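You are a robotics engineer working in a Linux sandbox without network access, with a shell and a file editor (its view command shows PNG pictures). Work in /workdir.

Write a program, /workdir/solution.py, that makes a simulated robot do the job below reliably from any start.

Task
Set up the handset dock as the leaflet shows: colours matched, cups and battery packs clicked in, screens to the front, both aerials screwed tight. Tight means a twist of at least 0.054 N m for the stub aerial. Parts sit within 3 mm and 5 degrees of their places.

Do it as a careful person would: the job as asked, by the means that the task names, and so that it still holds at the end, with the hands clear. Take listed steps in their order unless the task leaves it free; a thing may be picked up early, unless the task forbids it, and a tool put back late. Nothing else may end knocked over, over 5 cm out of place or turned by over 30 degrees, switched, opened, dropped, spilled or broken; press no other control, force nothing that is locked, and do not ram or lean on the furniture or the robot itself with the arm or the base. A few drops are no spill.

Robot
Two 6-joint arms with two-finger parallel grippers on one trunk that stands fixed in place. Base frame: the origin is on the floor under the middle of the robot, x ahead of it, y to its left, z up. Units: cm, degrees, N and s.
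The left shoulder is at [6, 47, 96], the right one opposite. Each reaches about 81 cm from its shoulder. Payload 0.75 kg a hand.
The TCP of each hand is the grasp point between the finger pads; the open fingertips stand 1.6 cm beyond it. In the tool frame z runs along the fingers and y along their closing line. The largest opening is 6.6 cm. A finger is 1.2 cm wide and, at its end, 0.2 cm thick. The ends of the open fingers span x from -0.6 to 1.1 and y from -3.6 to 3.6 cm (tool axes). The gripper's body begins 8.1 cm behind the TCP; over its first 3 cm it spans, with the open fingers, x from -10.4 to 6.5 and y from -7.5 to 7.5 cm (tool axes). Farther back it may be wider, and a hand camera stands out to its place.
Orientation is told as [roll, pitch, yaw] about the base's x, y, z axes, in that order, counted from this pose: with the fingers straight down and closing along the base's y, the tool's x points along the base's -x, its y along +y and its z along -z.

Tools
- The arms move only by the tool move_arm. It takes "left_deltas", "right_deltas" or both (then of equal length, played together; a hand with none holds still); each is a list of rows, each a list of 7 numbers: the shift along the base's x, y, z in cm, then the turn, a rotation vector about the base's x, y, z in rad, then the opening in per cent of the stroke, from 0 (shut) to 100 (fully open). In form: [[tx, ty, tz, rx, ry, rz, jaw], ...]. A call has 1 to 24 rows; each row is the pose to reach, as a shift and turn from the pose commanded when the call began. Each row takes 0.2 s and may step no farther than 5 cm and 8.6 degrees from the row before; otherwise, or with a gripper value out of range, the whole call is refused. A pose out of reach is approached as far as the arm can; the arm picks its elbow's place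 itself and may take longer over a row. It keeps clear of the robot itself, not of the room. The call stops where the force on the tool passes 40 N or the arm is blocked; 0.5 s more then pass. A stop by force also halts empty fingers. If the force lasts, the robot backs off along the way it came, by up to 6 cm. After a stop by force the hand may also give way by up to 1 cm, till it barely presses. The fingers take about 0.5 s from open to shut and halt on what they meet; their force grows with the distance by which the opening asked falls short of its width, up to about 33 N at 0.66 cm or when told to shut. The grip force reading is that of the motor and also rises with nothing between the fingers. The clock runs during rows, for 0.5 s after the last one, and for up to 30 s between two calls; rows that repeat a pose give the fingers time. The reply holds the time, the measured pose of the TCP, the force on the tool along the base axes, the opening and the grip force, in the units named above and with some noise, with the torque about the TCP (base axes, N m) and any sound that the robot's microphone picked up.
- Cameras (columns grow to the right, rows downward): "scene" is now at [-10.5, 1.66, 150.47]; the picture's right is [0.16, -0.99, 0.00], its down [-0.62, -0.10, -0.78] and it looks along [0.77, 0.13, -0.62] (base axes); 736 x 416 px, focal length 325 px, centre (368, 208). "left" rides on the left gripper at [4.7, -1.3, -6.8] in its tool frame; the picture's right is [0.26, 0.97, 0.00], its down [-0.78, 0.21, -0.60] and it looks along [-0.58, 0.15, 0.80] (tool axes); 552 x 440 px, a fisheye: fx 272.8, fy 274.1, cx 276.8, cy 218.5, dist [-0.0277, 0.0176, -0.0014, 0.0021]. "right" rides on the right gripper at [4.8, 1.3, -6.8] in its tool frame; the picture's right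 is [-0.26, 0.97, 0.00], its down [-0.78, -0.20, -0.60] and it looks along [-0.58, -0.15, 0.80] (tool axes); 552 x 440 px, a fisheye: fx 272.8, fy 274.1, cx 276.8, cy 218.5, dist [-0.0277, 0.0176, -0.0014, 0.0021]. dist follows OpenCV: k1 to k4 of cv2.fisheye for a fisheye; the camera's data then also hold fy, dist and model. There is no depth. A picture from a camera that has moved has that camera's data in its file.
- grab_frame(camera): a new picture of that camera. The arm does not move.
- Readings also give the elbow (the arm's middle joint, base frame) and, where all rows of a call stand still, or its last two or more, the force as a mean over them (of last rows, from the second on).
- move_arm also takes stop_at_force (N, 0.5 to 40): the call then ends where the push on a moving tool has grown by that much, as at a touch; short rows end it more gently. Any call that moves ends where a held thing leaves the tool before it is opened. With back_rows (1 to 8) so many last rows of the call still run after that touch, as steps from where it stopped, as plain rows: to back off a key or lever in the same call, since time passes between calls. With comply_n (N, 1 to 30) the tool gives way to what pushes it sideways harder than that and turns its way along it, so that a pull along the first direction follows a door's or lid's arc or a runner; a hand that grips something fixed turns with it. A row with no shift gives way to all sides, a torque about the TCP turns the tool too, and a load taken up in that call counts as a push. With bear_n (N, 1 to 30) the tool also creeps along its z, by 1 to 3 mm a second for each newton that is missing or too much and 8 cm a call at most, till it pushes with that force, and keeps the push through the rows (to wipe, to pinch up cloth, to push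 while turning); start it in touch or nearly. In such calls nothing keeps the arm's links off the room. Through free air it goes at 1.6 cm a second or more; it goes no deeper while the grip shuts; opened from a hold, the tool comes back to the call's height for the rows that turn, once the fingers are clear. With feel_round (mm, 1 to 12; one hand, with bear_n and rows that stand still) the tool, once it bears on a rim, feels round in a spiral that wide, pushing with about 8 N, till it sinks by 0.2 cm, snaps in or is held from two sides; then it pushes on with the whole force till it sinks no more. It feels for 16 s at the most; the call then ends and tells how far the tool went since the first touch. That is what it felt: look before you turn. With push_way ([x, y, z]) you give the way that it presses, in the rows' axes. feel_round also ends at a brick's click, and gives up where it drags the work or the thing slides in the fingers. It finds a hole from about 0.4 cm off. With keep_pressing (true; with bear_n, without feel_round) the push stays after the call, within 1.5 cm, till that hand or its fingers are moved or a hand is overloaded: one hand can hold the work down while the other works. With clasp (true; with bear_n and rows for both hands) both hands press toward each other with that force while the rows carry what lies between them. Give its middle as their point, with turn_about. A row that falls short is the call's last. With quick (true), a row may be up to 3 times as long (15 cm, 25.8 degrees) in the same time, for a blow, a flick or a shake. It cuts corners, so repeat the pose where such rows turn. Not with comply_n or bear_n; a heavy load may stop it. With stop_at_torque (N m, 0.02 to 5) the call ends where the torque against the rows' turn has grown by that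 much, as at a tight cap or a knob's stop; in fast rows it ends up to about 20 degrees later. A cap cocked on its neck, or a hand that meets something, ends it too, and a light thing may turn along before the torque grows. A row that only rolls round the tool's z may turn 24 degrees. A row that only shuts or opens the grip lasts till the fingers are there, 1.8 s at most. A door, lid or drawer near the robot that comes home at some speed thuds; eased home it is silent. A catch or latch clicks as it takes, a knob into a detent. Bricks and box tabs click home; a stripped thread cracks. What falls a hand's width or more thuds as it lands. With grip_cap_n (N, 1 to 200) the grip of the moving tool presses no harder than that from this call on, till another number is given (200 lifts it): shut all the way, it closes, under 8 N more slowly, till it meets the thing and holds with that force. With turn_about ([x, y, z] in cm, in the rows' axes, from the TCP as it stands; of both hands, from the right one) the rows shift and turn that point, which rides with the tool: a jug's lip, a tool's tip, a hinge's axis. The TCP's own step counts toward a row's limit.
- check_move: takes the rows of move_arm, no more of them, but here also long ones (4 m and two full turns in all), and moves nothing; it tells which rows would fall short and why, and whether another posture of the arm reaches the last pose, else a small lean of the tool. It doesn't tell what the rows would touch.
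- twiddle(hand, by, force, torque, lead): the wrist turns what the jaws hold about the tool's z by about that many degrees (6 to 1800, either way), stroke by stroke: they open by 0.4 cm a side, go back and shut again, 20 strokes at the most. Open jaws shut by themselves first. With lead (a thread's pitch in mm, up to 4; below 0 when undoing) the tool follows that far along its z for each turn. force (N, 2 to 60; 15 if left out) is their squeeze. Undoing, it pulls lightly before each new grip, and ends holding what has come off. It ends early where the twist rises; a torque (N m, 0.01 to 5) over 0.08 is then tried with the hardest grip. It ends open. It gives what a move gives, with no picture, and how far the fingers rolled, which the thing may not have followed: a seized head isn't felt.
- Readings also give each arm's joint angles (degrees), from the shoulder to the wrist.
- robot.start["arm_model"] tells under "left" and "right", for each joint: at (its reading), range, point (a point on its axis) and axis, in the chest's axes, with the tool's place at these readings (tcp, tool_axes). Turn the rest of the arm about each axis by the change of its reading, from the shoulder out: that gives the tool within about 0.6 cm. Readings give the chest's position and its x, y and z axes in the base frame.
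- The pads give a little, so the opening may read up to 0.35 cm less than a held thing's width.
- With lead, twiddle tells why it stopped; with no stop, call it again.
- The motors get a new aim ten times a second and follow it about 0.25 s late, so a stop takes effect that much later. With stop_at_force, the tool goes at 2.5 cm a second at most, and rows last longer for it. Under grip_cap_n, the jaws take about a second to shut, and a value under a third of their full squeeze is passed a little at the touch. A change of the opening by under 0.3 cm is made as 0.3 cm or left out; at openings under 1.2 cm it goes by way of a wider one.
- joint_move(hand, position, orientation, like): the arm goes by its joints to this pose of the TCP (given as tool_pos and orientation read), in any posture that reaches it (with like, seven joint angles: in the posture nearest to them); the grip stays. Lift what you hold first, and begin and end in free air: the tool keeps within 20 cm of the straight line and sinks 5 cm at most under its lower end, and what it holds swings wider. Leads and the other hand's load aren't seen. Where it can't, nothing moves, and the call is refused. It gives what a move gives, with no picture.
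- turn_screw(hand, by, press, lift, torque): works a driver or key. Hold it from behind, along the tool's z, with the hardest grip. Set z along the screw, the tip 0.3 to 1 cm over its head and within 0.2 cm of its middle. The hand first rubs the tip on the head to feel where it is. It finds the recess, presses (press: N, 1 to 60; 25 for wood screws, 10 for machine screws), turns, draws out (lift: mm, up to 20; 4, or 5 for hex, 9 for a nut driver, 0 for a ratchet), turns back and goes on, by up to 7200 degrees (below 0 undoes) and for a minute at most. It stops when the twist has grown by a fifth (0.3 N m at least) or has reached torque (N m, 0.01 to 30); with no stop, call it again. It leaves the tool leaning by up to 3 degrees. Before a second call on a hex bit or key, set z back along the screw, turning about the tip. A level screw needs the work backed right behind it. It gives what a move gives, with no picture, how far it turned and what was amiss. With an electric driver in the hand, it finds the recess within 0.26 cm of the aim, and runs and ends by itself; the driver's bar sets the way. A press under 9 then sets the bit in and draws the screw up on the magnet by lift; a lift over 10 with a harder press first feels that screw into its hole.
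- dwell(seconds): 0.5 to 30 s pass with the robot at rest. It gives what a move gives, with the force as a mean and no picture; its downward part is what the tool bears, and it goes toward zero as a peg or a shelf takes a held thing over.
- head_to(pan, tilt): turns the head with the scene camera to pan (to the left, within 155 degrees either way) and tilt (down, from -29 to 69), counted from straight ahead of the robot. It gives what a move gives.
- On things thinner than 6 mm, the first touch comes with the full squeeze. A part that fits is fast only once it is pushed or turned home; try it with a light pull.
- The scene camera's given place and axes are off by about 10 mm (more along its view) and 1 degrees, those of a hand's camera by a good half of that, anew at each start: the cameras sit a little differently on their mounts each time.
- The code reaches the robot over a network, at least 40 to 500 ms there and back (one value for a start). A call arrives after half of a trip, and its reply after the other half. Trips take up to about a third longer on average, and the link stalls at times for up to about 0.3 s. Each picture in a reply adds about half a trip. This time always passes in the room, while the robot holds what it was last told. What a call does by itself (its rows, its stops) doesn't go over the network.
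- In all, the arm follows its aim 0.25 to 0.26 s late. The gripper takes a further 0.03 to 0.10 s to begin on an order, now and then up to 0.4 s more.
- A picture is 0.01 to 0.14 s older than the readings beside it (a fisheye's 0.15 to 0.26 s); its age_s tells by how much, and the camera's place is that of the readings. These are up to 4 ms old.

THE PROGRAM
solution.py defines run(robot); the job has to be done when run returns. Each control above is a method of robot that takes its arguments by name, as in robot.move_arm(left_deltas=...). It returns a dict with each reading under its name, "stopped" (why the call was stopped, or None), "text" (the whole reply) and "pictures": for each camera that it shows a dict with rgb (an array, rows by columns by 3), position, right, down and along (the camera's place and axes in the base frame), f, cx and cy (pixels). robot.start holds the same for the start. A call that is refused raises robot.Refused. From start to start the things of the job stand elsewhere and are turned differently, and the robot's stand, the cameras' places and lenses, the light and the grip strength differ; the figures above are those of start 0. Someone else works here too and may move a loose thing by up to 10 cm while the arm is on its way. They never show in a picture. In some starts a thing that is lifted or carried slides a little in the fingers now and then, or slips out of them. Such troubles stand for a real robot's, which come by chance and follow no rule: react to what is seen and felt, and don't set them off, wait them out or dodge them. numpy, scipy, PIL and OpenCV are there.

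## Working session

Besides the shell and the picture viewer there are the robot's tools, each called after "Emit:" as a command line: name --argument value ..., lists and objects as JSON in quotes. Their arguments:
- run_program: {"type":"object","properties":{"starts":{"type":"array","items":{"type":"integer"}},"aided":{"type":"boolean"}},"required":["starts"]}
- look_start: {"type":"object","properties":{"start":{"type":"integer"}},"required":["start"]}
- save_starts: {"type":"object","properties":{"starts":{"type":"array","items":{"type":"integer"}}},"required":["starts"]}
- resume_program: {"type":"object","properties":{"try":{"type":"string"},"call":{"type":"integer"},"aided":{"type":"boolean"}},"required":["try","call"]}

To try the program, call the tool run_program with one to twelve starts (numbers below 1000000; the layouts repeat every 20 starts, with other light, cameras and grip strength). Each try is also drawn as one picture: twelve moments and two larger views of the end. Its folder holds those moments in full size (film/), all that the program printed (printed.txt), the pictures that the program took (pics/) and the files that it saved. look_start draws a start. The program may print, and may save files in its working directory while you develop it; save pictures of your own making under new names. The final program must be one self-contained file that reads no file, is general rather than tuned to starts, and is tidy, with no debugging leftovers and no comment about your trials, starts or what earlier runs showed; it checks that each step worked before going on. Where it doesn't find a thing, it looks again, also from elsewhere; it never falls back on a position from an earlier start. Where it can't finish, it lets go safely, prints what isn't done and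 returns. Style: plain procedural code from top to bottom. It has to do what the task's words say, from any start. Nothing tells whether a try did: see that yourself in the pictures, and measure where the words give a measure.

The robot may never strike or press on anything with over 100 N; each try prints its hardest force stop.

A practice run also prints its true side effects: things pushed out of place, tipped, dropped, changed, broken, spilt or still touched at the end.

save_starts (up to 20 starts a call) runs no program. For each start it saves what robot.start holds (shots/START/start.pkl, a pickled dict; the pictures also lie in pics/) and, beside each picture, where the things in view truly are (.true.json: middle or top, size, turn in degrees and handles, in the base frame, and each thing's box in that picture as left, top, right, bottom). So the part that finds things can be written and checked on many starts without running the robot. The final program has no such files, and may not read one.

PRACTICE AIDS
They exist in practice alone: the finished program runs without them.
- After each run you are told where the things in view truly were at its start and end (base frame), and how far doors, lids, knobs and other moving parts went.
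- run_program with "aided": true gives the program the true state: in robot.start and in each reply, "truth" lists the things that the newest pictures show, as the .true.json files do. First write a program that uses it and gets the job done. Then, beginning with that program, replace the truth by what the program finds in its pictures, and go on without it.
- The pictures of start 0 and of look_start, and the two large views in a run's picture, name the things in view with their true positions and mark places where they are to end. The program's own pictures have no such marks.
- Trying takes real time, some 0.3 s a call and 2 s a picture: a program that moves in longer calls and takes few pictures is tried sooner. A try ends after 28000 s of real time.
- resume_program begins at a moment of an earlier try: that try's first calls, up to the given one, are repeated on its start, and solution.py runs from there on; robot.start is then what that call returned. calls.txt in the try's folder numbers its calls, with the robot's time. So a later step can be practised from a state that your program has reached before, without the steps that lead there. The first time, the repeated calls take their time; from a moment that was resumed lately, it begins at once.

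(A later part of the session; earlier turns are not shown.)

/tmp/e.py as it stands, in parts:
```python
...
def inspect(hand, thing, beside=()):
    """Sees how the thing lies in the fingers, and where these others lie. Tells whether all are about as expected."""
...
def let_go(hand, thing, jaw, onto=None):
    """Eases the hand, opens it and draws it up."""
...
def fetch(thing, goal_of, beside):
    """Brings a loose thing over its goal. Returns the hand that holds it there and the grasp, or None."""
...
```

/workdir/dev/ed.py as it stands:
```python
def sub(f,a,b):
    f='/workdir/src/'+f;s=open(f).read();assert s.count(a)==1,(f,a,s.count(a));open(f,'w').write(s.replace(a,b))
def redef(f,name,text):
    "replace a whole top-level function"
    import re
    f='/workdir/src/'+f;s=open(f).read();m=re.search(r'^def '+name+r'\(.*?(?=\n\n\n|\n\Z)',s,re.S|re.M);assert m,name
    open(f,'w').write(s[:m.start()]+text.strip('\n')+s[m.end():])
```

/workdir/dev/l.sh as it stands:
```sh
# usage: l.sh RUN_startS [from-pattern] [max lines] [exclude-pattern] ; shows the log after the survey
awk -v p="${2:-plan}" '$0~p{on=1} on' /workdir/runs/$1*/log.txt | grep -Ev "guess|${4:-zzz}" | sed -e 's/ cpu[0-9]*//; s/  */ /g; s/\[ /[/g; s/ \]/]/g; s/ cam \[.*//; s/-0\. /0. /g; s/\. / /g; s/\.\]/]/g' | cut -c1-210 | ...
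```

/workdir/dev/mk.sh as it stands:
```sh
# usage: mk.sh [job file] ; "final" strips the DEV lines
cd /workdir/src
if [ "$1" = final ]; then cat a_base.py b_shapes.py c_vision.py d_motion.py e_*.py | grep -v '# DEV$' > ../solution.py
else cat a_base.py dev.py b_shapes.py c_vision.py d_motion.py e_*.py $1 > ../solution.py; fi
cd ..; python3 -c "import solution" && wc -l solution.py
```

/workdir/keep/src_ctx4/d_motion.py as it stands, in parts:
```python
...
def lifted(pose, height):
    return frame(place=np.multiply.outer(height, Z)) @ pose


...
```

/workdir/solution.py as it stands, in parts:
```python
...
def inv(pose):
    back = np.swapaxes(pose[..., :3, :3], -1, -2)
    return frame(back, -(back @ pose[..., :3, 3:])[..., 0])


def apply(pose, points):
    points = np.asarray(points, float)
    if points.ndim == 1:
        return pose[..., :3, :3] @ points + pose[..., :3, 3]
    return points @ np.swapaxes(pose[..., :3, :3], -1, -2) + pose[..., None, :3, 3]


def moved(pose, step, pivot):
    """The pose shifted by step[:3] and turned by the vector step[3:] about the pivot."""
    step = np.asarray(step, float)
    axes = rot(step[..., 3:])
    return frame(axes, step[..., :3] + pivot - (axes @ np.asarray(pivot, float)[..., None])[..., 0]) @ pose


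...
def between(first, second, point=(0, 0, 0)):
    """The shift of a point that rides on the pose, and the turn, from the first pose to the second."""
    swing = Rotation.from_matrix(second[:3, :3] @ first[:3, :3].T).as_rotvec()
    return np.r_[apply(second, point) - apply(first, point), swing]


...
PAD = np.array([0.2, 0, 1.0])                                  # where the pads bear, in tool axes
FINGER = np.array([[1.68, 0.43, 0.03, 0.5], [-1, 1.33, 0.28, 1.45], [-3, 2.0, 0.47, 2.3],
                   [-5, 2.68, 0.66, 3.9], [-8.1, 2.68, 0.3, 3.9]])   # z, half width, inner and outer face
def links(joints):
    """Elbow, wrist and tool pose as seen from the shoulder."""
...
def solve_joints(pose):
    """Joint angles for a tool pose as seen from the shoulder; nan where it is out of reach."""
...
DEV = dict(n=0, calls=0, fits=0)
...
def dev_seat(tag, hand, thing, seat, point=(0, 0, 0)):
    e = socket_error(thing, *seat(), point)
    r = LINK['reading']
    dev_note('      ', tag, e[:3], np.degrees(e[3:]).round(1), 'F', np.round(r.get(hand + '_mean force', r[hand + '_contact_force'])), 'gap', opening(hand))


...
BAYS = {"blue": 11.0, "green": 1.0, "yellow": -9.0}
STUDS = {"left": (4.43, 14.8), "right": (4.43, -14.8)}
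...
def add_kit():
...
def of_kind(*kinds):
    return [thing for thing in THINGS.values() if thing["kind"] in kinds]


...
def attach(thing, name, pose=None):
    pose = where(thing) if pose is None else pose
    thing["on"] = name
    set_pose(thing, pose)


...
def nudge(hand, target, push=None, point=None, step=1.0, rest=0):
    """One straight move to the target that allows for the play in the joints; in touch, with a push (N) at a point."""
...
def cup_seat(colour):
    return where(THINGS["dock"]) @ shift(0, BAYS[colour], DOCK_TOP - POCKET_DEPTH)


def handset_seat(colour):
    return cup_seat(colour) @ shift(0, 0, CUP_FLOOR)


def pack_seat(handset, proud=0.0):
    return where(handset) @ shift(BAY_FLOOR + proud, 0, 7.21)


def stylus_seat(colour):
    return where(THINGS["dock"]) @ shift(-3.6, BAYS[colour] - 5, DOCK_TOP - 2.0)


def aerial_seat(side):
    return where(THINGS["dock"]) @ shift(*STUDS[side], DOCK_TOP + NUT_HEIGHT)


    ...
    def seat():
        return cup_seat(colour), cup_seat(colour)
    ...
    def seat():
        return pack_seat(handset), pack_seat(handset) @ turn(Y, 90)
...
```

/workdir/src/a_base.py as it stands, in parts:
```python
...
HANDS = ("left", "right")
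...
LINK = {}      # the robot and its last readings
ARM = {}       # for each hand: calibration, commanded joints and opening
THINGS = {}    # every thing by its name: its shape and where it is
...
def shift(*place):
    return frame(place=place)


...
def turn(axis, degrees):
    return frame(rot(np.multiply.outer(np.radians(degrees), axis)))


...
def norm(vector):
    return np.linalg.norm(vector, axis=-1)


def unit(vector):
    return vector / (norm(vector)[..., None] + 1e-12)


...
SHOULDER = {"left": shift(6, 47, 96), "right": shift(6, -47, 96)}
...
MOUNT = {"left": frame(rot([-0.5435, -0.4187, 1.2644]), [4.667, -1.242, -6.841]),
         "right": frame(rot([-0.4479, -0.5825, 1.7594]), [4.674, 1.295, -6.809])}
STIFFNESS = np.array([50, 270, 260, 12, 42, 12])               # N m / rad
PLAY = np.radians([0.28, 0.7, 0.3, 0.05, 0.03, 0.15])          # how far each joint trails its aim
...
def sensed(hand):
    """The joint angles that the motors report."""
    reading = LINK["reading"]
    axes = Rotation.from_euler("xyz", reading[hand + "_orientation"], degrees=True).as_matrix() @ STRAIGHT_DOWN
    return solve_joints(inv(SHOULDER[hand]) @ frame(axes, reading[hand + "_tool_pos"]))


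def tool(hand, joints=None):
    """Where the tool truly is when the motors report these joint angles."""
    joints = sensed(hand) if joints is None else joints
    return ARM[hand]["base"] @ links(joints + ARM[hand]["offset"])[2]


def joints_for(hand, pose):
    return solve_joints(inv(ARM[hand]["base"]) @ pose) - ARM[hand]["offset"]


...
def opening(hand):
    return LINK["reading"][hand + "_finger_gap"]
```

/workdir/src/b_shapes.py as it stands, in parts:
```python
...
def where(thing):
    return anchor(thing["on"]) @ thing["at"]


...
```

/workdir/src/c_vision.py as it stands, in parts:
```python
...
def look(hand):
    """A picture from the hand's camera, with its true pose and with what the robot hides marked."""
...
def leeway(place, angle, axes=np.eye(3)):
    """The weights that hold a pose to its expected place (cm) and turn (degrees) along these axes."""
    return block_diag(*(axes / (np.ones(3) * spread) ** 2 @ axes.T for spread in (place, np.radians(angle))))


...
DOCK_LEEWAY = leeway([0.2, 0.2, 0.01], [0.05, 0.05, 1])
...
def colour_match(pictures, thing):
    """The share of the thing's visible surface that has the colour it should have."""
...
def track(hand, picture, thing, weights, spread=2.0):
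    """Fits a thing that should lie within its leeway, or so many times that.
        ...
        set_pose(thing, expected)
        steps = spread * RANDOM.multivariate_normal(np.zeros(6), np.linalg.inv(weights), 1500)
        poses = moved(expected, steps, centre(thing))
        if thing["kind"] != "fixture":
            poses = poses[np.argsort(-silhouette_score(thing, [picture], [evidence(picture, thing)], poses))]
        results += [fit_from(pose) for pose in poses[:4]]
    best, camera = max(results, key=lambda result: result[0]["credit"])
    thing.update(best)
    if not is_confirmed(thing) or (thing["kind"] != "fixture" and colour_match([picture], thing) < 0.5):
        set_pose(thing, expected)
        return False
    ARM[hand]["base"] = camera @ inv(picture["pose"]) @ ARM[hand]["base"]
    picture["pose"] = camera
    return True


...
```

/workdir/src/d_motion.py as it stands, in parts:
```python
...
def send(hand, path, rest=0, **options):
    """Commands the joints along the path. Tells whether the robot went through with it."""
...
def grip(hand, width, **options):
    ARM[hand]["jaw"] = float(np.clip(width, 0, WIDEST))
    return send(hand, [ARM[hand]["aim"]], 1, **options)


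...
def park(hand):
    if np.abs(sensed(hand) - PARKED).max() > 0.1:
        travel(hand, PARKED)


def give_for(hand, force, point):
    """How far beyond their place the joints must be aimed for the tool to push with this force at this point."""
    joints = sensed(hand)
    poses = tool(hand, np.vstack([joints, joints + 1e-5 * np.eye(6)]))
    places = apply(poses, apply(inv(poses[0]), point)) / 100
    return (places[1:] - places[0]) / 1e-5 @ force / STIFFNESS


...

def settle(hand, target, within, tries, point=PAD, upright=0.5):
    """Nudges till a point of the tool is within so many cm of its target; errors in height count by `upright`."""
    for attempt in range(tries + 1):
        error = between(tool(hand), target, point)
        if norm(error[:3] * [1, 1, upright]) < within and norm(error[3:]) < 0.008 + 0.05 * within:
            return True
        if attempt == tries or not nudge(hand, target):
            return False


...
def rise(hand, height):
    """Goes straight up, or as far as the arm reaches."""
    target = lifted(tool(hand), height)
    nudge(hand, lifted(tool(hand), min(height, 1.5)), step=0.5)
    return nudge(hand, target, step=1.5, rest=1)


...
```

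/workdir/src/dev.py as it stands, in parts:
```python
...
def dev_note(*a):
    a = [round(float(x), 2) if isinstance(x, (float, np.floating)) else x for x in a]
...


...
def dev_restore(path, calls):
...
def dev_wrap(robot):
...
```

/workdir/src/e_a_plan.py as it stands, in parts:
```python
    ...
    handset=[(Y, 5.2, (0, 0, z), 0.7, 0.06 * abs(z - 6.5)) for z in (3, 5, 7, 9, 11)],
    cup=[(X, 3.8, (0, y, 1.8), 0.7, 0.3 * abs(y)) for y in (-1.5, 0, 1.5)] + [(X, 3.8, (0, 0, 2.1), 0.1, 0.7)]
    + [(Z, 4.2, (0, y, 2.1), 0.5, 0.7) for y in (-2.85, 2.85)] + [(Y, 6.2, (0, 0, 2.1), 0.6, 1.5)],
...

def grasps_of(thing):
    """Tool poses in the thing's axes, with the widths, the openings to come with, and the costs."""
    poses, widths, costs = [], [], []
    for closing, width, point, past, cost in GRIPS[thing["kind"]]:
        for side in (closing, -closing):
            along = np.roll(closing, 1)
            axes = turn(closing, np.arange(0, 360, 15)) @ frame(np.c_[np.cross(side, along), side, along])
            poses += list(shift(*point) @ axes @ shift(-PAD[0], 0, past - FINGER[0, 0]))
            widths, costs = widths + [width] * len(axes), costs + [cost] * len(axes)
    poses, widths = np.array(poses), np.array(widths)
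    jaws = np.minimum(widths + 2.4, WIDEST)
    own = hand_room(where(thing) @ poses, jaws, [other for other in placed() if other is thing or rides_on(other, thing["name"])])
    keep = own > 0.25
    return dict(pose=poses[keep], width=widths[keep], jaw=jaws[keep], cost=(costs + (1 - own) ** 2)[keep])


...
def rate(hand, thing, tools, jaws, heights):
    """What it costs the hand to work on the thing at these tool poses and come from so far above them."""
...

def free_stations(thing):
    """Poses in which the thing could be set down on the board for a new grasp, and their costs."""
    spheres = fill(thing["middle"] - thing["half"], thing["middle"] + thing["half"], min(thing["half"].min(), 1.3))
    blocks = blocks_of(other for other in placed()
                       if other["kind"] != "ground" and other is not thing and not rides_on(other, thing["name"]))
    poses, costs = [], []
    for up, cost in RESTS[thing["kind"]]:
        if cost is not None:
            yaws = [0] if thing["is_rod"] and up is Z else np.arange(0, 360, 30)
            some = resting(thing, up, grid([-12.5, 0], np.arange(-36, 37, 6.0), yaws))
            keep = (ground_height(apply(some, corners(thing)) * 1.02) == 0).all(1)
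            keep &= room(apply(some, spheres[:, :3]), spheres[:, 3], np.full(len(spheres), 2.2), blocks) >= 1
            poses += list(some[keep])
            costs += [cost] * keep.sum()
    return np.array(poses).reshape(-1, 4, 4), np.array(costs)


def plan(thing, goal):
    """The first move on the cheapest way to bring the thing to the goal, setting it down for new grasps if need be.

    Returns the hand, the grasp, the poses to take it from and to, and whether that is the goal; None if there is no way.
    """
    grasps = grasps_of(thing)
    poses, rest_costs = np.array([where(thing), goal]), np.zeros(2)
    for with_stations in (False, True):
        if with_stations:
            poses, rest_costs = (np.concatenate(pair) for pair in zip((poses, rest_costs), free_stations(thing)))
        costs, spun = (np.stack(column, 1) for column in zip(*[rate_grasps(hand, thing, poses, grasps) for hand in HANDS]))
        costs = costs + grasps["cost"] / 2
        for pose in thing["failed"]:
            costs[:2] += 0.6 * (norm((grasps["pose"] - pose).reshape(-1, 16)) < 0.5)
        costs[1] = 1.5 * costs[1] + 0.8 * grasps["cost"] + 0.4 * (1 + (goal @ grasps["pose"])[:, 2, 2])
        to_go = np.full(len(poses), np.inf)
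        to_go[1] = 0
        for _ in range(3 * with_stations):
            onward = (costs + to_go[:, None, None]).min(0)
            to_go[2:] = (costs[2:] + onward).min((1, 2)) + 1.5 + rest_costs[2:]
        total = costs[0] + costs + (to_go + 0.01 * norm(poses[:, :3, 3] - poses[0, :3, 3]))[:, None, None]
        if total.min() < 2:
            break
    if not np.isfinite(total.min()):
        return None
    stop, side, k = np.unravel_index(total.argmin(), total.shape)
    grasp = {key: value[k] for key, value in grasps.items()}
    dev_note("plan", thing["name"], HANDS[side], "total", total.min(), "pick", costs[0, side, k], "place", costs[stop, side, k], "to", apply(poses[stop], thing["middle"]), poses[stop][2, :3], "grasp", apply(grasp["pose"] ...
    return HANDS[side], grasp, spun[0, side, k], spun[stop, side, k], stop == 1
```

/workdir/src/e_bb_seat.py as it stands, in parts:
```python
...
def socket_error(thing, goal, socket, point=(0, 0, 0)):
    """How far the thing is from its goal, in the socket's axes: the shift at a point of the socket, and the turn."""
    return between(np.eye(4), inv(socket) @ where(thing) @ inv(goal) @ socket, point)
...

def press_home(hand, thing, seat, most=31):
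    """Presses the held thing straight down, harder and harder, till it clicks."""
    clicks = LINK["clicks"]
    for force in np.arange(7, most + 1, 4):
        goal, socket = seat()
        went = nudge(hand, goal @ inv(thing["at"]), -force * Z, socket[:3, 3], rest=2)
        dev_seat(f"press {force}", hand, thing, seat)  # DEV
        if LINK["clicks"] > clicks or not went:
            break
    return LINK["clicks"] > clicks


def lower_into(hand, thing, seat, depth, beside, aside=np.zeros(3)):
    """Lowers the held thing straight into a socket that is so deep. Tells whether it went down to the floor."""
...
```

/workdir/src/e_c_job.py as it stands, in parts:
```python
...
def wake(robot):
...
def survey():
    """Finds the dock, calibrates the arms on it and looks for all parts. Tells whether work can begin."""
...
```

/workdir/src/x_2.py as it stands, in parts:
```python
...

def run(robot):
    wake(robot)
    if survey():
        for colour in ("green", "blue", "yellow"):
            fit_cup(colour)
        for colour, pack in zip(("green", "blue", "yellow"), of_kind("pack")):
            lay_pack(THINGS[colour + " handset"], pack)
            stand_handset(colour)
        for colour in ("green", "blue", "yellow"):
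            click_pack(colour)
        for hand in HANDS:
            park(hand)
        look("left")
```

```bash
cd /workdir && cat > dev/stiff2.py <<'EOF'
import sys, pickle, glob, numpy as np
sys.path.insert(0,'/workdir')
import solution as S
np.set_printoptions(suppress=True, linewidth=200, precision=2)
def load(p):
    f=open(p,'rb');out=[]
    while True:
        try: out.append(pickle.load(f))
        except EOFError: return out
calls=load(f'/workdir/runs/{sys.argv[1]}/calls.pkl')
for rg in sys.argv[2:]:
  a,b=map(int,rg.split('-')); q0=None
  for c in calls:
    if not a<=c['n']<=b or not c['rows']: continue
    r=np.array(c['rows'][-1]); p0=S.links(c['before'])[2]
    aim=S.solve_joints(S.moved(p0,r[:6],p0[:3,3]))
    q=c['q']; P=S.links(np.vstack([q,q+1e-5*np.eye(6)]))[2]
    if q0 is None: q0=q; print('q',np.degrees(q).round())
    J=np.array([S.between(P[0],p) for p in P[1:]])/1e-5*[.01,.01,.01,1,1,1]
    tau=-J@np.r_[c['F'],c['M']]
    print(c['n'],'lag',np.degrees(aim-q-c['bias']),'tau',tau,'dq',np.degrees(q-q0),'M',c['M'])
EOF
python3 dev/stiff2.py 017_start0 116-122 258-265 305-312 390-393
```

```text
q [-31.  62.  46. -46.  53.  81.]
116 lag [ 0.5   1.12  1.27  1.09 -0.21  0.32] tau [0.13 6.9  5.25 1.64 1.58 0.11] dq [0. 0. 0. 0. 0. 0.] M [-0.09, 0.26, -0.1]
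117 lag [0.74 1.75 1.63 1.8  0.05 0.37] tau [1.35 7.51 4.32 1.88 0.26 0.15] dq [-0.25 -0.19 -0.09  1.44 -0.05 -0.37] M [-0.4, 0.18, 0.01]
118 lag [1.1  2.46 2.14 2.37 0.51 0.68] tau [ 0.6  10.55  7.28  2.72  1.95  0.52] dq [-0.61 -0.33 -0.28  3.16 -0.27 -0.6 ] M [-0.41, 0.37, 0.34]
119 lag [1.28 3.08 2.64 3.42 0.74 1.39] tau [ 2.86 12.05  6.86  3.44  0.62  0.81] dq [-0.8  -0.4  -0.46  4.22 -0.26 -1.31] M [-0.6, 0.49, 0.6]
120 lag [1.82 4.03 2.9  3.3  1.35 1.97] tau [ 2.76 14.73  8.59  3.84  1.42  1.12] dq [-1.34 -0.78 -0.39  6.47 -0.63 -1.89] M [-0.45, 0.39, 1.1]
121 lag [2.16 4.75 3.38 3.37 1.87 2.42] tau [ 2.95 18.06 11.26  4.34  2.58  1.13] dq [-1.69 -0.94 -0.53  8.04 -0.77 -2.37] M [-0.42, 0.25, 1.21]
122 lag [2.39 5.23 4.23 3.79 1.93 2.69] tau [ 3.48 20.01 12.33  4.69  2.81  1.26] dq [-1.93 -0.85 -1.06  9.31 -0.48 -2.63] M [-0.39, 0.22, 1.39]
q [ -26.   54.   57.  -31.   58. -104.]
258 lag [ 0.49  1.49  0.39 -0.07 -0.16  0.56] tau [ 1.36  2.3  -0.72  0.25 -1.76 -0.06] dq [0. 0. 0. 0. 0. 0.] M [0.02, -0.07, -0.03]
259 lag [ 0.58  1.85  1.12  1.14 -0.04  0.26] tau [ 1.51  6.29  2.72  1.26 -0.5   0.02] dq [-0.09  0.05 -0.13  0.4   0.04  0.11] M [-0.19, 0.04, 0.0]
260 lag [0.83 2.44 1.34 1.98 0.25 0.31] tau [1.59 8.36 4.56 1.85 0.36 0.2 ] dq [-0.35 -0.03 -0.06  1.21 -0.22 -0.2 ] M [-0.34, -0.01, 0.22]
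261 lag [1.03 3.   1.69 2.67 0.51 0.7 ] tau [ 1.71 10.96  5.93  2.41  0.44  0.44] dq [-0.56 -0.08 -0.14  2.02 -0.27 -0.33] M [-0.38, 0.16, 0.4]
262 lag [1.33 3.52 2.15 2.9  0.78 0.7 ] tau [ 1.44 14.25  9.77  3.06  2.37  0.43] dq [-0.87 -0.09 -0.31  3.25 -0.41 -0.33] M [-0.43, 0.33, 0.3]
263 lag [1.67 4.17 2.47 2.93 1.08 1.45] tau [ 2.52 15.93  9.17  3.42  1.08  0.66] dq [-1.21 -0.22 -0.34  4.48 -0.53 -1.06] M [-0.42, 0.46, 0.49]
264 lag [1.97 4.64 3.09 2.84 1.06 2.18] tau [ 2.85 17.51  9.71  3.53  1.02  0.85] dq [-1.52 -0.19 -0.68  5.69 -0.32 -1.79] M [-0.24, 0.34, 0.77]
265 lag [2.22 5.29 3.26 3.08 1.45 2.54] tau [ 3.15 20.38 11.52  4.02  1.39  1.03] dq [-1.78 -0.33 -0.56  6.5  -0.51 -2.15] M [-0.22, 0.48, 0.9]
q [ -29.   55.   52.  -20.   62. -110.]
305 lag [0.26 1.43 0.54 0.71 0.15 0.02] tau [ 1.28  4.76  1.52  0.72 -0.77  0.08] dq [0. 0. 0. 0. 0. 0.] M [0.02, -0.04, 0.1]
306 lag [0.61 1.77 0.78 0.76 0.39 0.11] tau [0.6  7.86 4.76 0.98 0.85 0.07] dq [-0.04  0.04 -0.03  0.15 -0.09 -0.11] M [0.08, 0.08, 0.05]
307 lag [0.65 2.33 0.98 1.8  0.63 0.1 ] tau [1.07 9.15 5.17 1.44 0.63 0.2 ] dq [-0.09  0.    0.05  0.3  -0.2  -0.2 ] M [-0.08, 0.19, 0.14]
308 lag [0.8  2.83 1.36 2.33 0.72 0.73] tau [ 1.71 10.43  5.01  1.98 -0.05  0.45] dq [-0.25  0.01 -0.04  0.94 -0.15 -0.56] M [-0.35, 0.22, 0.38]
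309 lag [1.05 3.28 1.9  2.5  0.73 0.96] tau [ 1.76 13.11  7.46  2.46  1.06  0.67] dq [-0.5   0.07 -0.31  1.83 -0.01 -0.79] M [-0.33, 0.34, 0.58]
310 lag [1.2  3.73 2.39 2.79 0.73 1.14] tau [ 2.36 14.07  7.01  2.59  0.19  0.65] dq [-0.66  0.14 -0.51  2.44  0.16 -0.96] M [-0.37, 0.31, 0.56]
311 lag [1.27 4.1  2.91 3.44 0.8  1.25] tau [ 2.06 18.49 10.2   3.03  1.15  0.68] dq [-0.73  0.28 -0.75  2.7   0.24 -1.07] M [-0.38, 0.47, 0.54]
312 lag [1.34 4.58 3.27 4.15 0.94 1.47] tau [ 1.88 20.94 12.27  3.6   1.96  1.07] dq [-0.81  0.31 -0.83  2.98  0.24 -1.28] M [-0.41, 0.79, 0.84]
q [ 26.  57.  57.  51.  54. -93.]
390 lag [-0.41  1.26  1.31 -0.75 -0.62 -0.04] tau [-1.44  4.14  0.98 -0.9  -1.44 -0.14] dq [0. 0. 0. 0. 0. 0.] M [0.11, 0.22, 0.03]
391 lag [-0.45  1.72  1.41 -2.78 -0.27  0.23] tau [ 0.06  8.67  5.25 -2.21  0.39 -0.34] dq [ 0.04 -0.04  0.15 -0.04 -0.29 -0.23] M [0.26, 0.33, -0.15]
392 lag [-0.73  2.36  2.01 -3.52 -0.22 -0.03] tau [-1.44 10.08  5.02 -2.7  -0.41 -0.55] dq [ 0.33 -0.15 -0.15 -1.57 -0.33  0.22] M [0.41, 0.22, -0.54]
393 lag [-0.9   2.9   2.42 -4.73  0.15 -0.25] tau [-1.3  12.25  8.13 -3.93  0.87 -1.  ] dq [ 0.5  -0.16 -0.26 -2.47 -0.48  0.47] M [0.37, 1.16, -0.27]
```

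```bash
cd /workdir && ls runs/017_start0 | head -20; grep -E "heard" runs/017_start0/log.txt | cut -c1-160; grep -E "TRUTH.*cup" runs/017_start0/log.txt | sed -e 's/ cpu[0-9]*//; s/  */ /g' | cut -c1-170 | head -30; head -c 1500 runs/017_start0/printed.txt
```

```text
calls.pkl
calls.txt
film
film.png
fits.pkl
log.txt
pics
printed.txt
solution.py
states.pkl
[393 558s cpu32]   !! move_arm None ['heard: snap']
[888 1284s cpu57]   !! move_arm None ['heard: snap']
[904 1312s cpu57]   !! move_arm None ['heard: snap']
[68 155s] TRUTH green cup [ 6.5 -24.5 2.1] mine-true [-0.07 -0.03 -0.01] yaw -3.0 tilt 0
[71 157s] TRUTH green cup [ 6.5 -24.5 2.1] mine-true [-0.05 -0.05 -0.01] yaw -3.0 tilt 0
[78 168s] TRUTH green cup [-12.4 -11.7 7.3] mine-true [0.05 0.07 0.07] yaw 0.0 tilt 1
[91 190s] TRUTH green cup [-12.4 -11.9 2.1] mine-true [-0.11 -0.16 0. ] yaw 0.0 tilt 0
[94 192s] TRUTH green cup [-12.4 -11.9 2.1] mine-true [-0.17 -0.21 0. ] yaw 0.0 tilt 0
[102 203s] TRUTH green cup [0.4 1.4 9.3] mine-true [-0.15 -0.13 -0.04] yaw 1.0 tilt 0
[106 207s] TRUTH green cup [0.1 0.8 6. ] mine-true [-0.08 -0.03 0.12] yaw 1.0 tilt 5
[130 234s] TRUTH green cup [-0.3 1.5 5.9] mine-true [-0.25 -0.07 -0.28] yaw 4.0 tilt 9
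[130 234s] TRUTH green cup [-0.3 1.5 5.9] mine-true [-0.02 -0.48 -0.26] yaw 4.0 tilt 9
[130 234s] TRUTH green cup [-0.3 1.5 5.9] mine-true [ 0.45 -1.33 -0.19] yaw 4.0 tilt 9
[130 234s] TRUTH green cup [-0.3 1.5 5.9] mine-true [ 0.07 -0.47 0.04] yaw 4.0 tilt 9
[130 234s] TRUTH green cup [-0.3 1.5 5.9] mine-true [ 0.23 -1.83 -0.99] yaw 4.0 tilt 9
[151 257s] TRUTH green cup [0.3 1.3 7.2] mine-true [-0.19 -0.21 -0.23] yaw 3.0 tilt 6
[168 277s] TRUTH green cup [-0.1 0.8 7.1] mine-true [-0.08 -0.13 0.04] yaw 0.0 tilt 5
[198 316s] TRUTH blue cup [ 6.5 -34.9 2.1] mine-true [-0.15 -0.05 0. ] yaw 4.0 tilt 0
[202 319s] TRUTH blue cup [ 6.5 -34.9 2.1] mine-true [-0.15 -0.02 0. ] yaw 4.0 tilt 0
[212 333s] TRUTH blue cup [-12.7 -6.1 7.2] mine-true [0.03 0.12 0.03] yaw 0.0 tilt 0
[225 356s] TRUTH blue cup [-12.5 -6. 2.1] mine-true [-0.17 -0.03 -0. ] yaw 0.0 tilt 0
[230 361s] TRUTH blue cup [-12.5 -6. 2.1] mine-true [-0.17 0.02 -0.01] yaw 0.0 tilt 0
[239 373s] TRUTH blue cup [ 0.4 11.3 9.8] mine-true [-0.13 0.03 0.02] yaw 0.0 tilt 1
[243 377s] TRUTH blue cup [ 0.1 10.8 6.5] mine-true [-0.02 0.01 0.02] yaw 0.0 tilt 4
[270 406s] TRUTH blue cup [-0.2 11.5 6.3] mine-true [-0.05 0.03 0.18] yaw 2.0 tilt 8
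[294 432s] TRUTH blue cup [ 0.1 11.5 6.7] mine-true [-0.05 0.01 0.01] yaw 0.0 tilt 3
[317 458s] TRUTH blue cup [-0.3 11.1 6.4] mine-true [-0.11 -0.08 0.23] yaw 1.0 tilt 9
[345 495s] TRUTH yellow cup [ -2. -30.4 2.1] mine-true [-0.12 0.06 -0. ] yaw 2.0 tilt 0
[348 498s] TRUTH yellow cup [ -2. -30.4 2.1] mine-true [-0.11 0.08 -0. ] yaw 2.0 tilt 0
[354 508s] TRUTH yellow cup [-12.5 -6.1 6.8] mine-true [-0.05 0.01 0.03] yaw 1.0 tilt 0
[366 527s] TRUTH yellow cup [-12.5 -6.2 2.1] mine-true [-0.01 0.03 -0. ] yaw 0.0 tilt 0
[370 530s] TRUTH yellow cup [-12.5 -6.2 2.1] mine-true [-0.01 0.01 -0. ] yaw 0.0 tilt 0
[376 539s] TRUTH yellow cup [ 0. -8.8 9.1] mine-true [0.01 0.06 0. ] yaw 0.0 tilt 1
Traceback (most recent call last):
  File "solution.py", line 1829, in run
    click_pack(colour)
    ~~~~~~~~~~^^^^^^^^
  File "solution.py", line 1793, in click_pack
    best = best_pinch(handset)
  File "solution.py", line 1782, in best_pinch
    tools = where(handset) @ poses
            ~~~~~^^^^^^^^^
  File "solution.py", line 391, in where
    return anchor(thing["on"]) @ thing["at"]
           ~~~~~~~~~~~~~~~~~~~~^~~~~~~~~~~~~
ValueError: matmul: Input operand 1 does not have enough dimensions (has 0, gufunc core with signature (n?,k),(k,m?)->(n?,m?) requires 1)
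```

```bash
cd /workdir && for r in 013_start113 014_start0 014_start10 015_start3 016_start0 016_start10 017_start10; do echo == $r; grep -B2 -E "CLICK" runs/$r/log.txt | grep -E "press|CLICK" | sed -e 's/ cpu[0-9]*//; s/  */ /g' | cut -c1-120 | head -12; done
```

```text
== 013_start113
== 014_start0
[143 245s] press 11 [ 0.2 0.12 -0.07] [ 1.8 -1.8 -0.9] F [ 0. -3. 13.] gap 3.71
[143 245s] CLICK
[266 448s] press 19 [0.15 0.27 0.02] [ 3.3 -2.5 -1.7] F [-1. -4. 20.] gap 3.7
[266 448s] CLICK
[336 531s] press 19 [ 0.07 -0.18 0.02] [-3.6 -2.9 1.7] F [ 5. 9. 21.] gap 3.74
[336 531s] CLICK
== 014_start10
[174 308s] press 19 [-0.01 0.14 0. ] [ 0.9 -0.7 -0.5] F [ 3. -6. 17.] gap 3.7
[174 308s] CLICK
[242 398s] press 15 [ 0.03 -0.1 -0. ] [-0.9 0.1 0.6] F [-1. 4. 18.] gap 3.67
[242 398s] CLICK
== 015_start3
== 016_start0
[121 212s] press 15 [ 0.1 0.12 -0.05] [ 3. -2.5 -1.1] F [ 0. -6. 18.] gap 3.71
[121 212s] CLICK
[184 297s] press 19 [ 0.12 0.22 -0.1 ] [ 2.6 -2. -1.5] F [ 3. -6. 21.] gap 3.7
[184 297s] CLICK
[244 377s] press 15 [ 0.16 -0.1 0.04] [-3.3 -2.7 2. ] F [ 0. 6. 19.] gap 3.72
[244 377s] CLICK
== 016_start10
[122 214s] press 15 [0.01 0.01 0. ] [ 0.3 -0.6 -0.3] F [ 1. -4. 16.] gap 3.67
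[122 214s] CLICK
[204 323s] press 11 [ 0.06 -0.08 0. ] [-0.6 -0. 0.6] F [-1. 4. 17.] gap 3.7
[204 323s] CLICK
[313 484s] press 27 [ 0.1 -0.24 -0.08] [-3.2 -2.5 2.3] F [-2. 6. 32.] gap 3.7
[314 485s] press 31 [ 0.15 -0.23 -0.03] [-4.5 -3.6 3.2] F [ 4. 11. 37.] gap 3.7
[314 485s] NOCLICK
[336 508s] press 27 [-0.04 -0.19 0.02] [-3.1 -2.1 1.7] F [-2. 7. 28.] gap 3.7
[337 509s] press 31 [-0.01 -0.21 0.01] [-3.4 -2.2 1.8] F [-2. 8. 33.] gap 3.7
[337 509s] NOCLICK
[377 549s] press 27 [ 0.12 -0.29 0.03] [-2.6 -1.7 1.7] F [-1. 6. 31.] gap 3.7
[378 550s] press 31 [ 0.13 -0.29 0.04] [-2.9 -2.2 2. ] F [ 3. 9. 34.] gap 3.7
== 017_start10
[119 217s] press 11 [-0.06 0.05 -0.03] [ 0.7 -0.3 -0.4] F [ 0. -1. 13.] gap 3.67
[119 217s] CLICK
[194 338s] press 15 [-0.03 0.05 -0. ] [0.1 0.3 0.1] F [-4. 2. 16.] gap 3.67
[194 338s] CLICK
[234 389s] press 23 [ 0.09 -0.34 -0.35] [-1.9 -1.2 0.9] F [-1. 3. 19.] gap 3.7
[234 389s] CLICK
```

```bash
cd /workdir && cat > dev/cupgrasp.py <<'EOF'
import sys, pickle, re, numpy as np
sys.path.insert(0,'/workdir')
import solution as S
np.set_printoptions(suppress=True, linewidth=200, precision=2)
def load(p):
    f=open(p,'rb');out=[]
    while True:
        try: out.append(pickle.load(f))
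        except EOFError: return out
for run in sys.argv[1:]:
    states=load(f'/workdir/runs/{run}/states.pkl')
    for line in open(f'/workdir/runs/{run}/log.txt'):
        if 'CLICK' in line:
            n=int(line[1:].split()[0])
            s=[s for k,s in states if k<n][-1]
            for name,t in s['things'].items():
                if t['on'] in S.HANDS:
                    g=S.inv(t['at'])
                    pts=np.array([[S.PAD[0]+e*f[1],sd*(1.9+f[k]),f[0]] for f in S.FINGER[:3] for e in(-1,1) for sd in(-1,1) for k in (2,3)])
                    p=S.apply(g,pts)
                    print(run,n,line.split()[-1],name,t['on'],'pad',S.apply(g,S.PAD),'dir',g[:3,2],'lowest',p[p[:,2].argmin()])
EOF
python3 dev/cupgrasp.py 014_start0 014_start10 016_start0 016_start10 017_start0 017_start10
```

```text
014_start0 143 CLICK green cup left pad [-0.03 -0.34  1.88] dir [ 0.01 -0.69 -0.72] lowest [-2.42 -0.5   1.08]
014_start0 266 CLICK blue cup left pad [-0.04 -0.04  1.91] dir [-0.02 -0.48 -0.87] lowest [ 2.35 -0.    1.05]
014_start0 336 CLICK yellow cup right pad [ 0.01 -0.02  1.57] dir [-0.01  0.71 -0.71] lowest [2.41 0.17 0.77]
014_start10 174 CLICK green cup left pad [-0.01 -0.12  1.52] dir [ 0.01 -0.26 -0.97] lowest [-2.4   0.15  0.73]
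014_start10 242 CLICK blue cup left pad [0.01 0.03 1.61] dir [-0.    0.26 -0.97] lowest [ 2.41 -0.19  0.84]
016_start0 121 CLICK green cup left pad [-0.03  0.    1.56] dir [ 0.   -0.7  -0.71] lowest [-2.43 -0.17  0.77]
016_start0 184 CLICK blue cup left pad [ 0.03 -0.13  2.43] dir [-0.   -0.47 -0.88] lowest [ 2.43 -0.08  1.62]
016_start0 244 CLICK yellow cup right pad [-0.01 -0.05  1.6 ] dir [-0.    0.71 -0.7 ] lowest [2.38 0.12 0.81]
016_start10 122 CLICK green cup left pad [0.01 0.06 1.58] dir [ 0.01 -0.25 -0.97] lowest [-2.39  0.28  0.8 ]
016_start10 204 CLICK blue cup left pad [-0.02 -0.07  1.72] dir [-0.01  0.31 -0.95] lowest [ 2.38 -0.25  0.92]
016_start10 314 NOCLICK yellow cup right pad [0.08 0.19 1.66] dir [ 0.01  0.7  -0.72] lowest [-2.31  0.36  0.84]
016_start10 337 NOCLICK yellow cup right pad [0.12 0.16 1.58] dir [ 0.02  0.64 -0.76] lowest [-2.25  0.23  0.71]
016_start10 378 NOCLICK yellow cup right pad [0.11 0.14 1.54] dir [ 0.02  0.59 -0.81] lowest [-2.26  0.16  0.65]
017_start0 123 NOCLICK green cup left pad [-0.04  1.43  1.69] dir [-0.   -0.7  -0.71] lowest [2.36 1.25 0.9 ]
017_start0 146 NOCLICK green cup left pad [-0.07  1.42  1.7 ] dir [-0.   -0.69 -0.72] lowest [2.33 1.25 0.91]
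017_start0 187 NOCLICK green cup left pad [-0.02  1.46  1.79] dir [ 0.01 -0.64 -0.77] lowest [-2.4   1.38  0.94]
017_start0 265 NOCLICK blue cup left pad [-0.06  0.04  1.43] dir [-0.04 -0.49 -0.87] lowest [2.3  0.08 0.53]
017_start0 289 NOCLICK blue cup left pad [-0.08  0.02  1.47] dir [-0.03 -0.49 -0.87] lowest [2.28 0.07 0.57]
017_start0 312 NOCLICK blue cup left pad [-0.01  0.01  1.44] dir [-0.03 -0.39 -0.92] lowest [2.37 0.08 0.61]
017_start0 335 NOCLICK blue cup left pad [-0.04 -0.02  1.56] dir [-0.02 -0.36 -0.93] lowest [2.36 0.06 0.75]
017_start0 393 CLICK yellow cup right pad [-0.02 -0.07  1.69] dir [ 0.    0.71 -0.7 ] lowest [2.38 0.1  0.9 ]
017_start10 119 CLICK green cup left pad [ 0.08 -0.1   1.69] dir [ 0.01 -0.26 -0.97] lowest [-2.32  0.12  0.91]
017_start10 194 CLICK blue cup left pad [0.   0.13 1.65] dir [ 0. -0. -1.] lowest [-2.4   0.55  0.96]
017_start10 234 CLICK yellow cup right pad [-0.02 -0.25  2.31] dir [ 0.02  0.26 -0.97] lowest [-2.41 -0.51  1.49]
```

```bash
cd /workdir && cp -r src keep/src_ctx5 && cat dev/dry2.py | head -40 && python3 - <<'EOF'
import sys; sys.path.insert(0,'dev')
from ed import *
sub('a_base.py','np.array([50, 270, 260, 12, 42, 12])','np.array([55, 220, 220, 48, 60, 24])')
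sub('e_a_plan.py','cup=[(X, 3.8, (0, y, 1.8), 0.7, 0.3 * abs(y)) for y in (-1.5, 0, 1.5)] + [(X, 3.8, (0, 0, 2.1), 0.1, 0.7)]',
 'cup=[(X, 3.8, (0, y, 2.2), 0.6, 0.3 * abs(y)) for y in (-1.5, 0, 1.5)] + [(X, 3.8, (0, 0, 2.1), 0.1, 0.7)]')
redef('e_bb_seat.py','press_home','''
def press_home(hand, thing, seat):
    """Presses the held thing straight down, harder and harder, till it clicks."""
    clicks, righting = LINK["clicks"], np.zeros(6)
    for force in range(7, 32, 4):
        goal, socket = seat()
        target = goal @ inv(thing["at"])
        went = nudge(hand, moved(target, righting, socket[:3, 3]), -force * Z, socket[:3, 3], rest=2)
        dev_seat(f"press {force}", hand, thing, seat)  # DEV
        if LINK["clicks"] > clicks or not went:
            break
        righting[3:] += 0.7 * between(tool(hand), target)[3:]
    return LINK["clicks"] > clicks
''')
sub('c_vision.py','''(thing["kind"] != "fixture" and colour_match([picture], thing) < 0.5)''','''(thing["kind"] != "fixture" and thing["support"] < 0.8 and colour_match([picture], thing) < 0.5)''')
EOF
cat > dev/dry3.py <<'EOF'
import sys, time, numpy as np
sys.path.insert(0,'/workdir')
import solution as S
from solution import *
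S.LINK.update(reading={'t':0}); add_kit()
for c in BAYS:
    attach(THINGS[c+' cup'],'dock',cup_seat(c)); attach(THINGS[c+' handset'],'dock',handset_seat(c)); attach(THINGS[c+' stylus'],'dock',stylus_seat(c))
for c,p in zip(BAYS,of_kind('pack')): attach(p,c+' handset',pack_seat(THINGS[c+' handset']))
a=THINGS['aerial 1']
for dx,dy in ((56.5,1),(56.5,-4),(46.5,1),(46.5,-4),(41.5,1),(41.5,-4)):
    for h in HANDS: ARM[h]=dict(base=shift(-dx,-dy,-75.6)@SHOULDER[h],offset=np.zeros(6),mount=MOUNT[h])
    for side in STUDS:
        attach(a,None,aerial_seat(side)); g=grasps_of(a); res=[]
        for h in HANDS:
            ang=np.arange(0,360,5.)
            tools=aerial_seat(side)@turn(Z,ang)[:,None]@g['pose']
            cost=rate(h,a,tools.reshape(-1,4,4),np.full(tools.size//16,2.4),np.full(tools.size//16,4.5)).reshape(len(ang),-1)
            for k in range(cost.shape[1]):
                ok=np.r_[cost[:,k],cost[:,k]]<1.6
                run=best=0
                for i,o in enumerate(ok):
                    run=run+1 if o else 0
                    if run>best: best,end=run,i
                if best:
                    p=g['pose'][k]; eye=apply(p,MOUNT[h][:3,3])
                    res.append((5*(min(best,72)-1),h,round(np.degrees(np.arccos(-p[2,2]))),round(apply(p,PAD)[2],1),'view',round(np.degrees(np.arctan2(norm(eye[:2]),eye[2])))))
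        res.sort(reverse=True)
        print(dx,dy,side,[r for r in res if r[5]<35][:3],'| any',res[:1])
EOF
sh dev/mk.sh x_2.py && time python3 dev/dry3.py | sed 's/np.float64//g'
```

```text
from dry import *
for s in map(int,sys.argv[1:]):
    open('log.txt','w');d=ideal(s)
    for c,n in zip(BAYS,'123'):
        attach(THINGS[c+' cup'],'dock',cup_seat(c));attach(THINGS[c+' handset'],'dock',handset_seat(c));attach(THINGS['pack '+n],c+' handset',pack_seat(THINGS[c+' handset'],.45))
    for c in BAYS: best_pinch(THINGS[c+' handset'])
    print(s,d[:2]);print(open('log.txt').read())
1834 solution.py
56.5 1 left [(50, 'left', 75, (7.6), 'view', 25), (50, 'left', 75, (6.0), 'view', 28), (50, 'left', 75, (5.6), 'view', 30)] | any [(50, 'left', 75, (7.6), 'view', 59)]
56.5 1 right [(45, 'right', 75, (7.6), 'view', 25), (45, 'right', 75, (6.0), 'view', 28), (45, 'right', 75, (5.6), 'view', 30)] | any [(45, 'right', 75, (7.6), 'view', 59)]
56.5 -4 left [(45, 'left', 75, (7.6), 'view', 25), (45, 'left', 75, (5.6), 'view', 30), (40, 'left', 75, (6.0), 'view', 28)] | any [(45, 'left', 75, (7.6), 'view', 59)]
56.5 -4 right [(55, 'right', 45, (6.0), 'view', 10), (55, 'right', 45, (5.8), 'view', 12), (55, 'right', 30, (7.6), 'view', 4)] | any [(55, 'right', 45, (6.0), 'view', 46)]
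46.5 1 left [(80, 'left', 60, (6.0), 'view', 19), (80, 'left', 60, (5.7), 'view', 21), (75, 'left', 75, (7.6), 'view', 25)] | any [(80, 'left', 60, (6.0), 'view', 19)]
46.5 1 right [(100, 'right', 0, (7.6), 'view', 17), (100, 'right', 0, (7.6), 'view', 17), (100, 'right', 0, (6.0), 'view', 19)] | any [(100, 'right', 0, (7.6), 'view', 17)]
46.5 -4 left [(65, 'left', 75, (7.6), 'view', 25), (65, 'left', 75, (6.0), 'view', 28), (65, 'left', 75, (5.6), 'view', 30)] | any [(65, 'left', 75, (7.6), 'view', 25)]
46.5 -4 right [(135, 'right', 15, (6.0), 'view', 10), (135, 'right', 15, (6.0), 'view', 10), (135, 'right', 15, (6.0), 'view', 10)] | any [(135, 'right', 15, (6.0), 'view', 10)]
41.5 1 left [(120, 'left', 15, (7.6), 'view', 9), (120, 'left', 15, (7.6), 'view', 9), (115, 'left', 15, (6.0), 'view', 10)] | any [(120, 'left', 15, (7.6), 'view', 9)]
41.5 1 right [(150, 'right', 15, (6.0), 'view', 10), (150, 'right', 15, (6.0), 'view', 10), (145, 'right', 15, (7.6), 'view', 25)] | any [(150, 'right', 15, (6.0), 'view', 10)]
41.5 -4 left [(100, 'left', 15, (6.0), 'view', 28), (100, 'left', 15, (6.0), 'view', 28), (95, 'left', 15, (6.0), 'view', 28)] | any [(100, 'left', 15, (6.0), 'view', 28)]
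41.5 -4 right [(155, 'right', 15, (7.6), 'view', 9), (155, 'right', 15, (7.6), 'view', 9), (155, 'right', 15, (6.0), 'view', 10)] | any [(155, 'right', 15, (7.6), 'view', 9)]
real	0m1.246s
user	0m1.358s
sys	0m0.080s
```

```bash
cd /workdir && python3 - <<'EOF'
import sys; sys.path.insert(0,'dev')
from ed import *
sub('e_a_plan.py','''def free_stations(thing):''','''def free_arcs(hand, aerial, pose, grasps):
    """For each grasp, the widest arc through which the hand can turn the aerial: its anticlockwise end and its width (degrees)."""
    tools = pose @ turn(Z, np.arange(0, 360, 5))[:, None] @ grasps["pose"]
    count = tools.size // 16
    free = rate(hand, aerial, tools.reshape(-1, 4, 4), np.full(count, STROKE_JAW), np.full(count, 4.5)).reshape(72, -1) < 1.6
    runs = np.zeros((144, free.shape[1]), int)
    for k, row in enumerate([*free, *free]):
        runs[k] = row * (runs[k - 1] + 1)
    return 5 * runs.argmax(0), 5 * np.clip(runs.max(0) - 1, 0, 24)


def view_cost(hand, grasps):
    """What it costs to aim a rod's end by a camera that looks at it from the side or right along it."""
    eyes = unit(apply(grasps["pose"], ARM[hand]["mount"][:3, 3]))
    return np.minimum(((np.degrees(np.arccos(eyes[:, 2])) - 20) / 18) ** 2, 2)


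def free_stations(thing):''')
sub('e_a_plan.py','''        to_go = np.full(len(poses), np.inf)
''','''        for side, hand in enumerate(HANDS if thing["is_rod"] else ()):
            costs[1, side] += view_cost(hand, grasps)
            if thing["kind"] == "aerial":
                end, width = free_arcs(hand, thing, goal, grasps)
                costs[1, side] += 90 / (width + 1)
                spun[1, side] = goal @ turn(Z, end - 0.2 * width)
        to_go = np.full(len(poses), np.inf)
''')
sub('e_a_plan.py','''

def grasps_of(thing):''','''
STROKE_JAW = 2.4


def grasps_of(thing):''')
sub('d_motion.py','''def settle(hand, target''','''def sweep(hand, poses, push=np.zeros(3)):
    """Takes the tool through these close poses, the first of which is about where it is, with a push (N) at the pads."""
    arm = ARM[hand]
    joints = joints_for(hand, poses)
    if not np.isfinite(joints).all():
        return False
    path, trailing = [], np.clip(arm["aim"] - arm["bias"] - sensed(hand), -PLAY, PLAY)
    for before, after in zip([sensed(hand), *joints[1:]], joints[1:]):
        trailing = np.clip(trailing + 4 * (after - before), -PLAY, PLAY)
        path.append(after + trailing)
    return send(hand, np.array(path) + arm["bias"] + give_for(hand, push, apply(tool(hand), PAD)))


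def settle(hand, target''')
EOF
python3 - <<'EOF'
s=open('/workdir/src/x_2.py').read()
head=s[:s.index('def run(robot)')]
open('/workdir/src/x_3.py','w').write(head+'''
HOPS = [np.zeros(3)] + [apply(turn(Z, angle), radius * X) for radius, angles in ((0.3, range(0, 360, 60)), (0.55, range(0, 360, 30))) for angle in angles]


def fit_stylus(colour):
    stylus, dock = THINGS[colour + " stylus"], THINGS["dock"]
    held = fetch(stylus, lambda: stylus_seat(colour), [dock])
    if held is None:
        return False
    hand, grasp, stop = held
    spin = inv(stylus_seat(colour)) @ stop

    def seat():
        return stylus_seat(colour) @ spin, stylus_seat(colour)
    for aside in HOPS[:7]:
        dev_note("ATTEMPT", stylus["name"], hand, aside)
        if lower_into(hand, stylus, seat, 2.0, [dock], aside) or socket_error(stylus, *seat())[2] < 1.2:
            break
        rise(hand, 1.0)
    for _ in range(3):
        nudge(hand, lifted(tool(hand), -0.3), -2 * Z)
        dev_seat("deeper", hand, stylus, seat)
    inspect(hand, stylus, [dock])
    dev_seat("END", hand, stylus, seat)
    let_go(hand, stylus, grasp["jaw"], "dock")
    track(hand, look(hand), stylus, leeway([0.3, 0.3, 0.5], [3, 3, 1]))
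    dev_seat("LEFT", hand, stylus, seat)


def fit_aerial(aerial, side):
    dock = THINGS["dock"]
    held = fetch(aerial, lambda: aerial_seat(side), [dock])
    if held is None:
        return False
    hand, grasp, stop = held
    spin = inv(aerial_seat(side)) @ stop

    def seat():
        return aerial_seat(side) @ spin, aerial_seat(side)
    dev_note("ATTEMPT", aerial["name"], hand, lower_into(hand, aerial, seat, 0.77, [dock]))
    inspect(hand, aerial, [dock])
    dev_seat("ON", hand, aerial, seat)
    grasps = dict(pose=inv(aerial["at"])[None])
    end, width = (value[0] for value in free_arcs(hand, aerial, where(aerial), grasps))
    end = (end + 180) % 360 - 180
    dev_note("arc", end, width)
    rise0 = socket_error(aerial, *seat())[2]

    def poses(first, last):
        return lifted(seat()[0], rise0) @ turn(Z, np.linspace(first, last, 2 + int(abs(last - first) / 7))) @ grasps["pose"][0]
    first = 0
    for k in range(int(1500 / max(width, 40))):
        sweep(hand, poses(first, end - width), -3 * Z)
        rise0 = socket_error(aerial, *seat())[2] if k == 0 else rise0
        dev_note("stroke", k, between(poses(first, end - width)[-1], tool(hand), PAD), LINK["reading"][hand + "_contact_force"], LINK["reading"][hand + "_moment"], opening(hand), LINK["reading"][hand + "_finger_force"])
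        if k == 0:
            attach(aerial, "dock")
        nudge(hand, tool(hand), push=np.zeros(3))
        grip(hand, STROKE_JAW)
        if k < 3 or k % 3 == 0:
            picture = look(hand)
            track(hand, picture, dock, DOCK_LEEWAY)
            track(hand, picture, aerial, leeway([0.1, 0.1, 0.3], [2, 2, 0.1]))
            dev_seat("free", hand, aerial, seat)
        first = end
        sweep(hand, poses(end - width, end))
        dev_note("back", between(poses(end, end)[-1], tool(hand), PAD), settle(hand, poses(end, end)[-1], 0.15, 3))
        grip(hand, 0, grip_cap_n=8)
    let_go(hand, aerial, grasp["jaw"], "dock")
    look(hand)


def run(robot):
    wake(robot)
    if robot.start["t"] > 5:
        dev_restore(RESUME[0], RESUME[1])
    elif not survey():
        return
    for aerial, side in zip(of_kind("aerial"), STUDS):
        if side == "right":
            for colour in BAYS:
                fit_stylus(colour)
        fit_aerial(aerial, side)
    for hand in HANDS:
        park(hand)


RESUME = "/workdir/runs/017_start10/states.pkl", 0
''')
EOF
tail -3 runs/017_start10/calls.txt; tail -3 runs/017_start10/log.txt | cut -c1-200; ls runs/017_start10/pics | tail -3
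```

```text
636 912.1 s grab_frame
637 917.2 s move_arm
638 917.4 s grab_frame
[630 906s cpu48] PINCH 10 4.13 7.5 0 [-0.08  0.07 -0.03  0.    0.01 -0.  ]
[631 907s cpu48]   !! move_arm None ['heard: snap']
[631 907s cpu48] PINCH 200 3.43 33.0 1 [-0.08  0.07 -0.02  0.    0.01  0.  ]
685_right.png
688_left.json
688_left.png
```

```bash
cd /workdir && python3 - <<'EOF'
import sys; sys.path.insert(0,'dev')
from ed import *
redef('dev.py','dev_restore','''
def dev_resume(robot, run, calls):
    """Returns False on a fresh start."""
    if robot.start.get('t', 99) < 5:
        return False
    f = open(f'/workdir/runs/{run}/states.pkl', 'rb')
    while True:
        n, s = _pk.load(f)
        if n == calls:
            break
    add_kit()
    ARM.update(s['ARM']); LINK.update(s['link'], robot=robot, reading=s['reading']); DEV['calls'] = calls
    dev_wrap(robot)
    for n, t in s['things'].items():
        THINGS[n].update(t)
    return True
''')
sub('x_3.py','''    wake(robot)
    if robot.start["t"] > 5:
        dev_restore(RESUME[0], RESUME[1])
    elif not survey():
        return
''','''    if not dev_resume(robot, "017_start10", 638):
        wake(robot)
        if not survey():
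            return
''')
sub('x_3.py','''

RESUME = "/workdir/runs/017_start10/states.pkl", 0
''','')
EOF
sh dev/mk.sh x_3.py
```

```text
1949 solution.py
```

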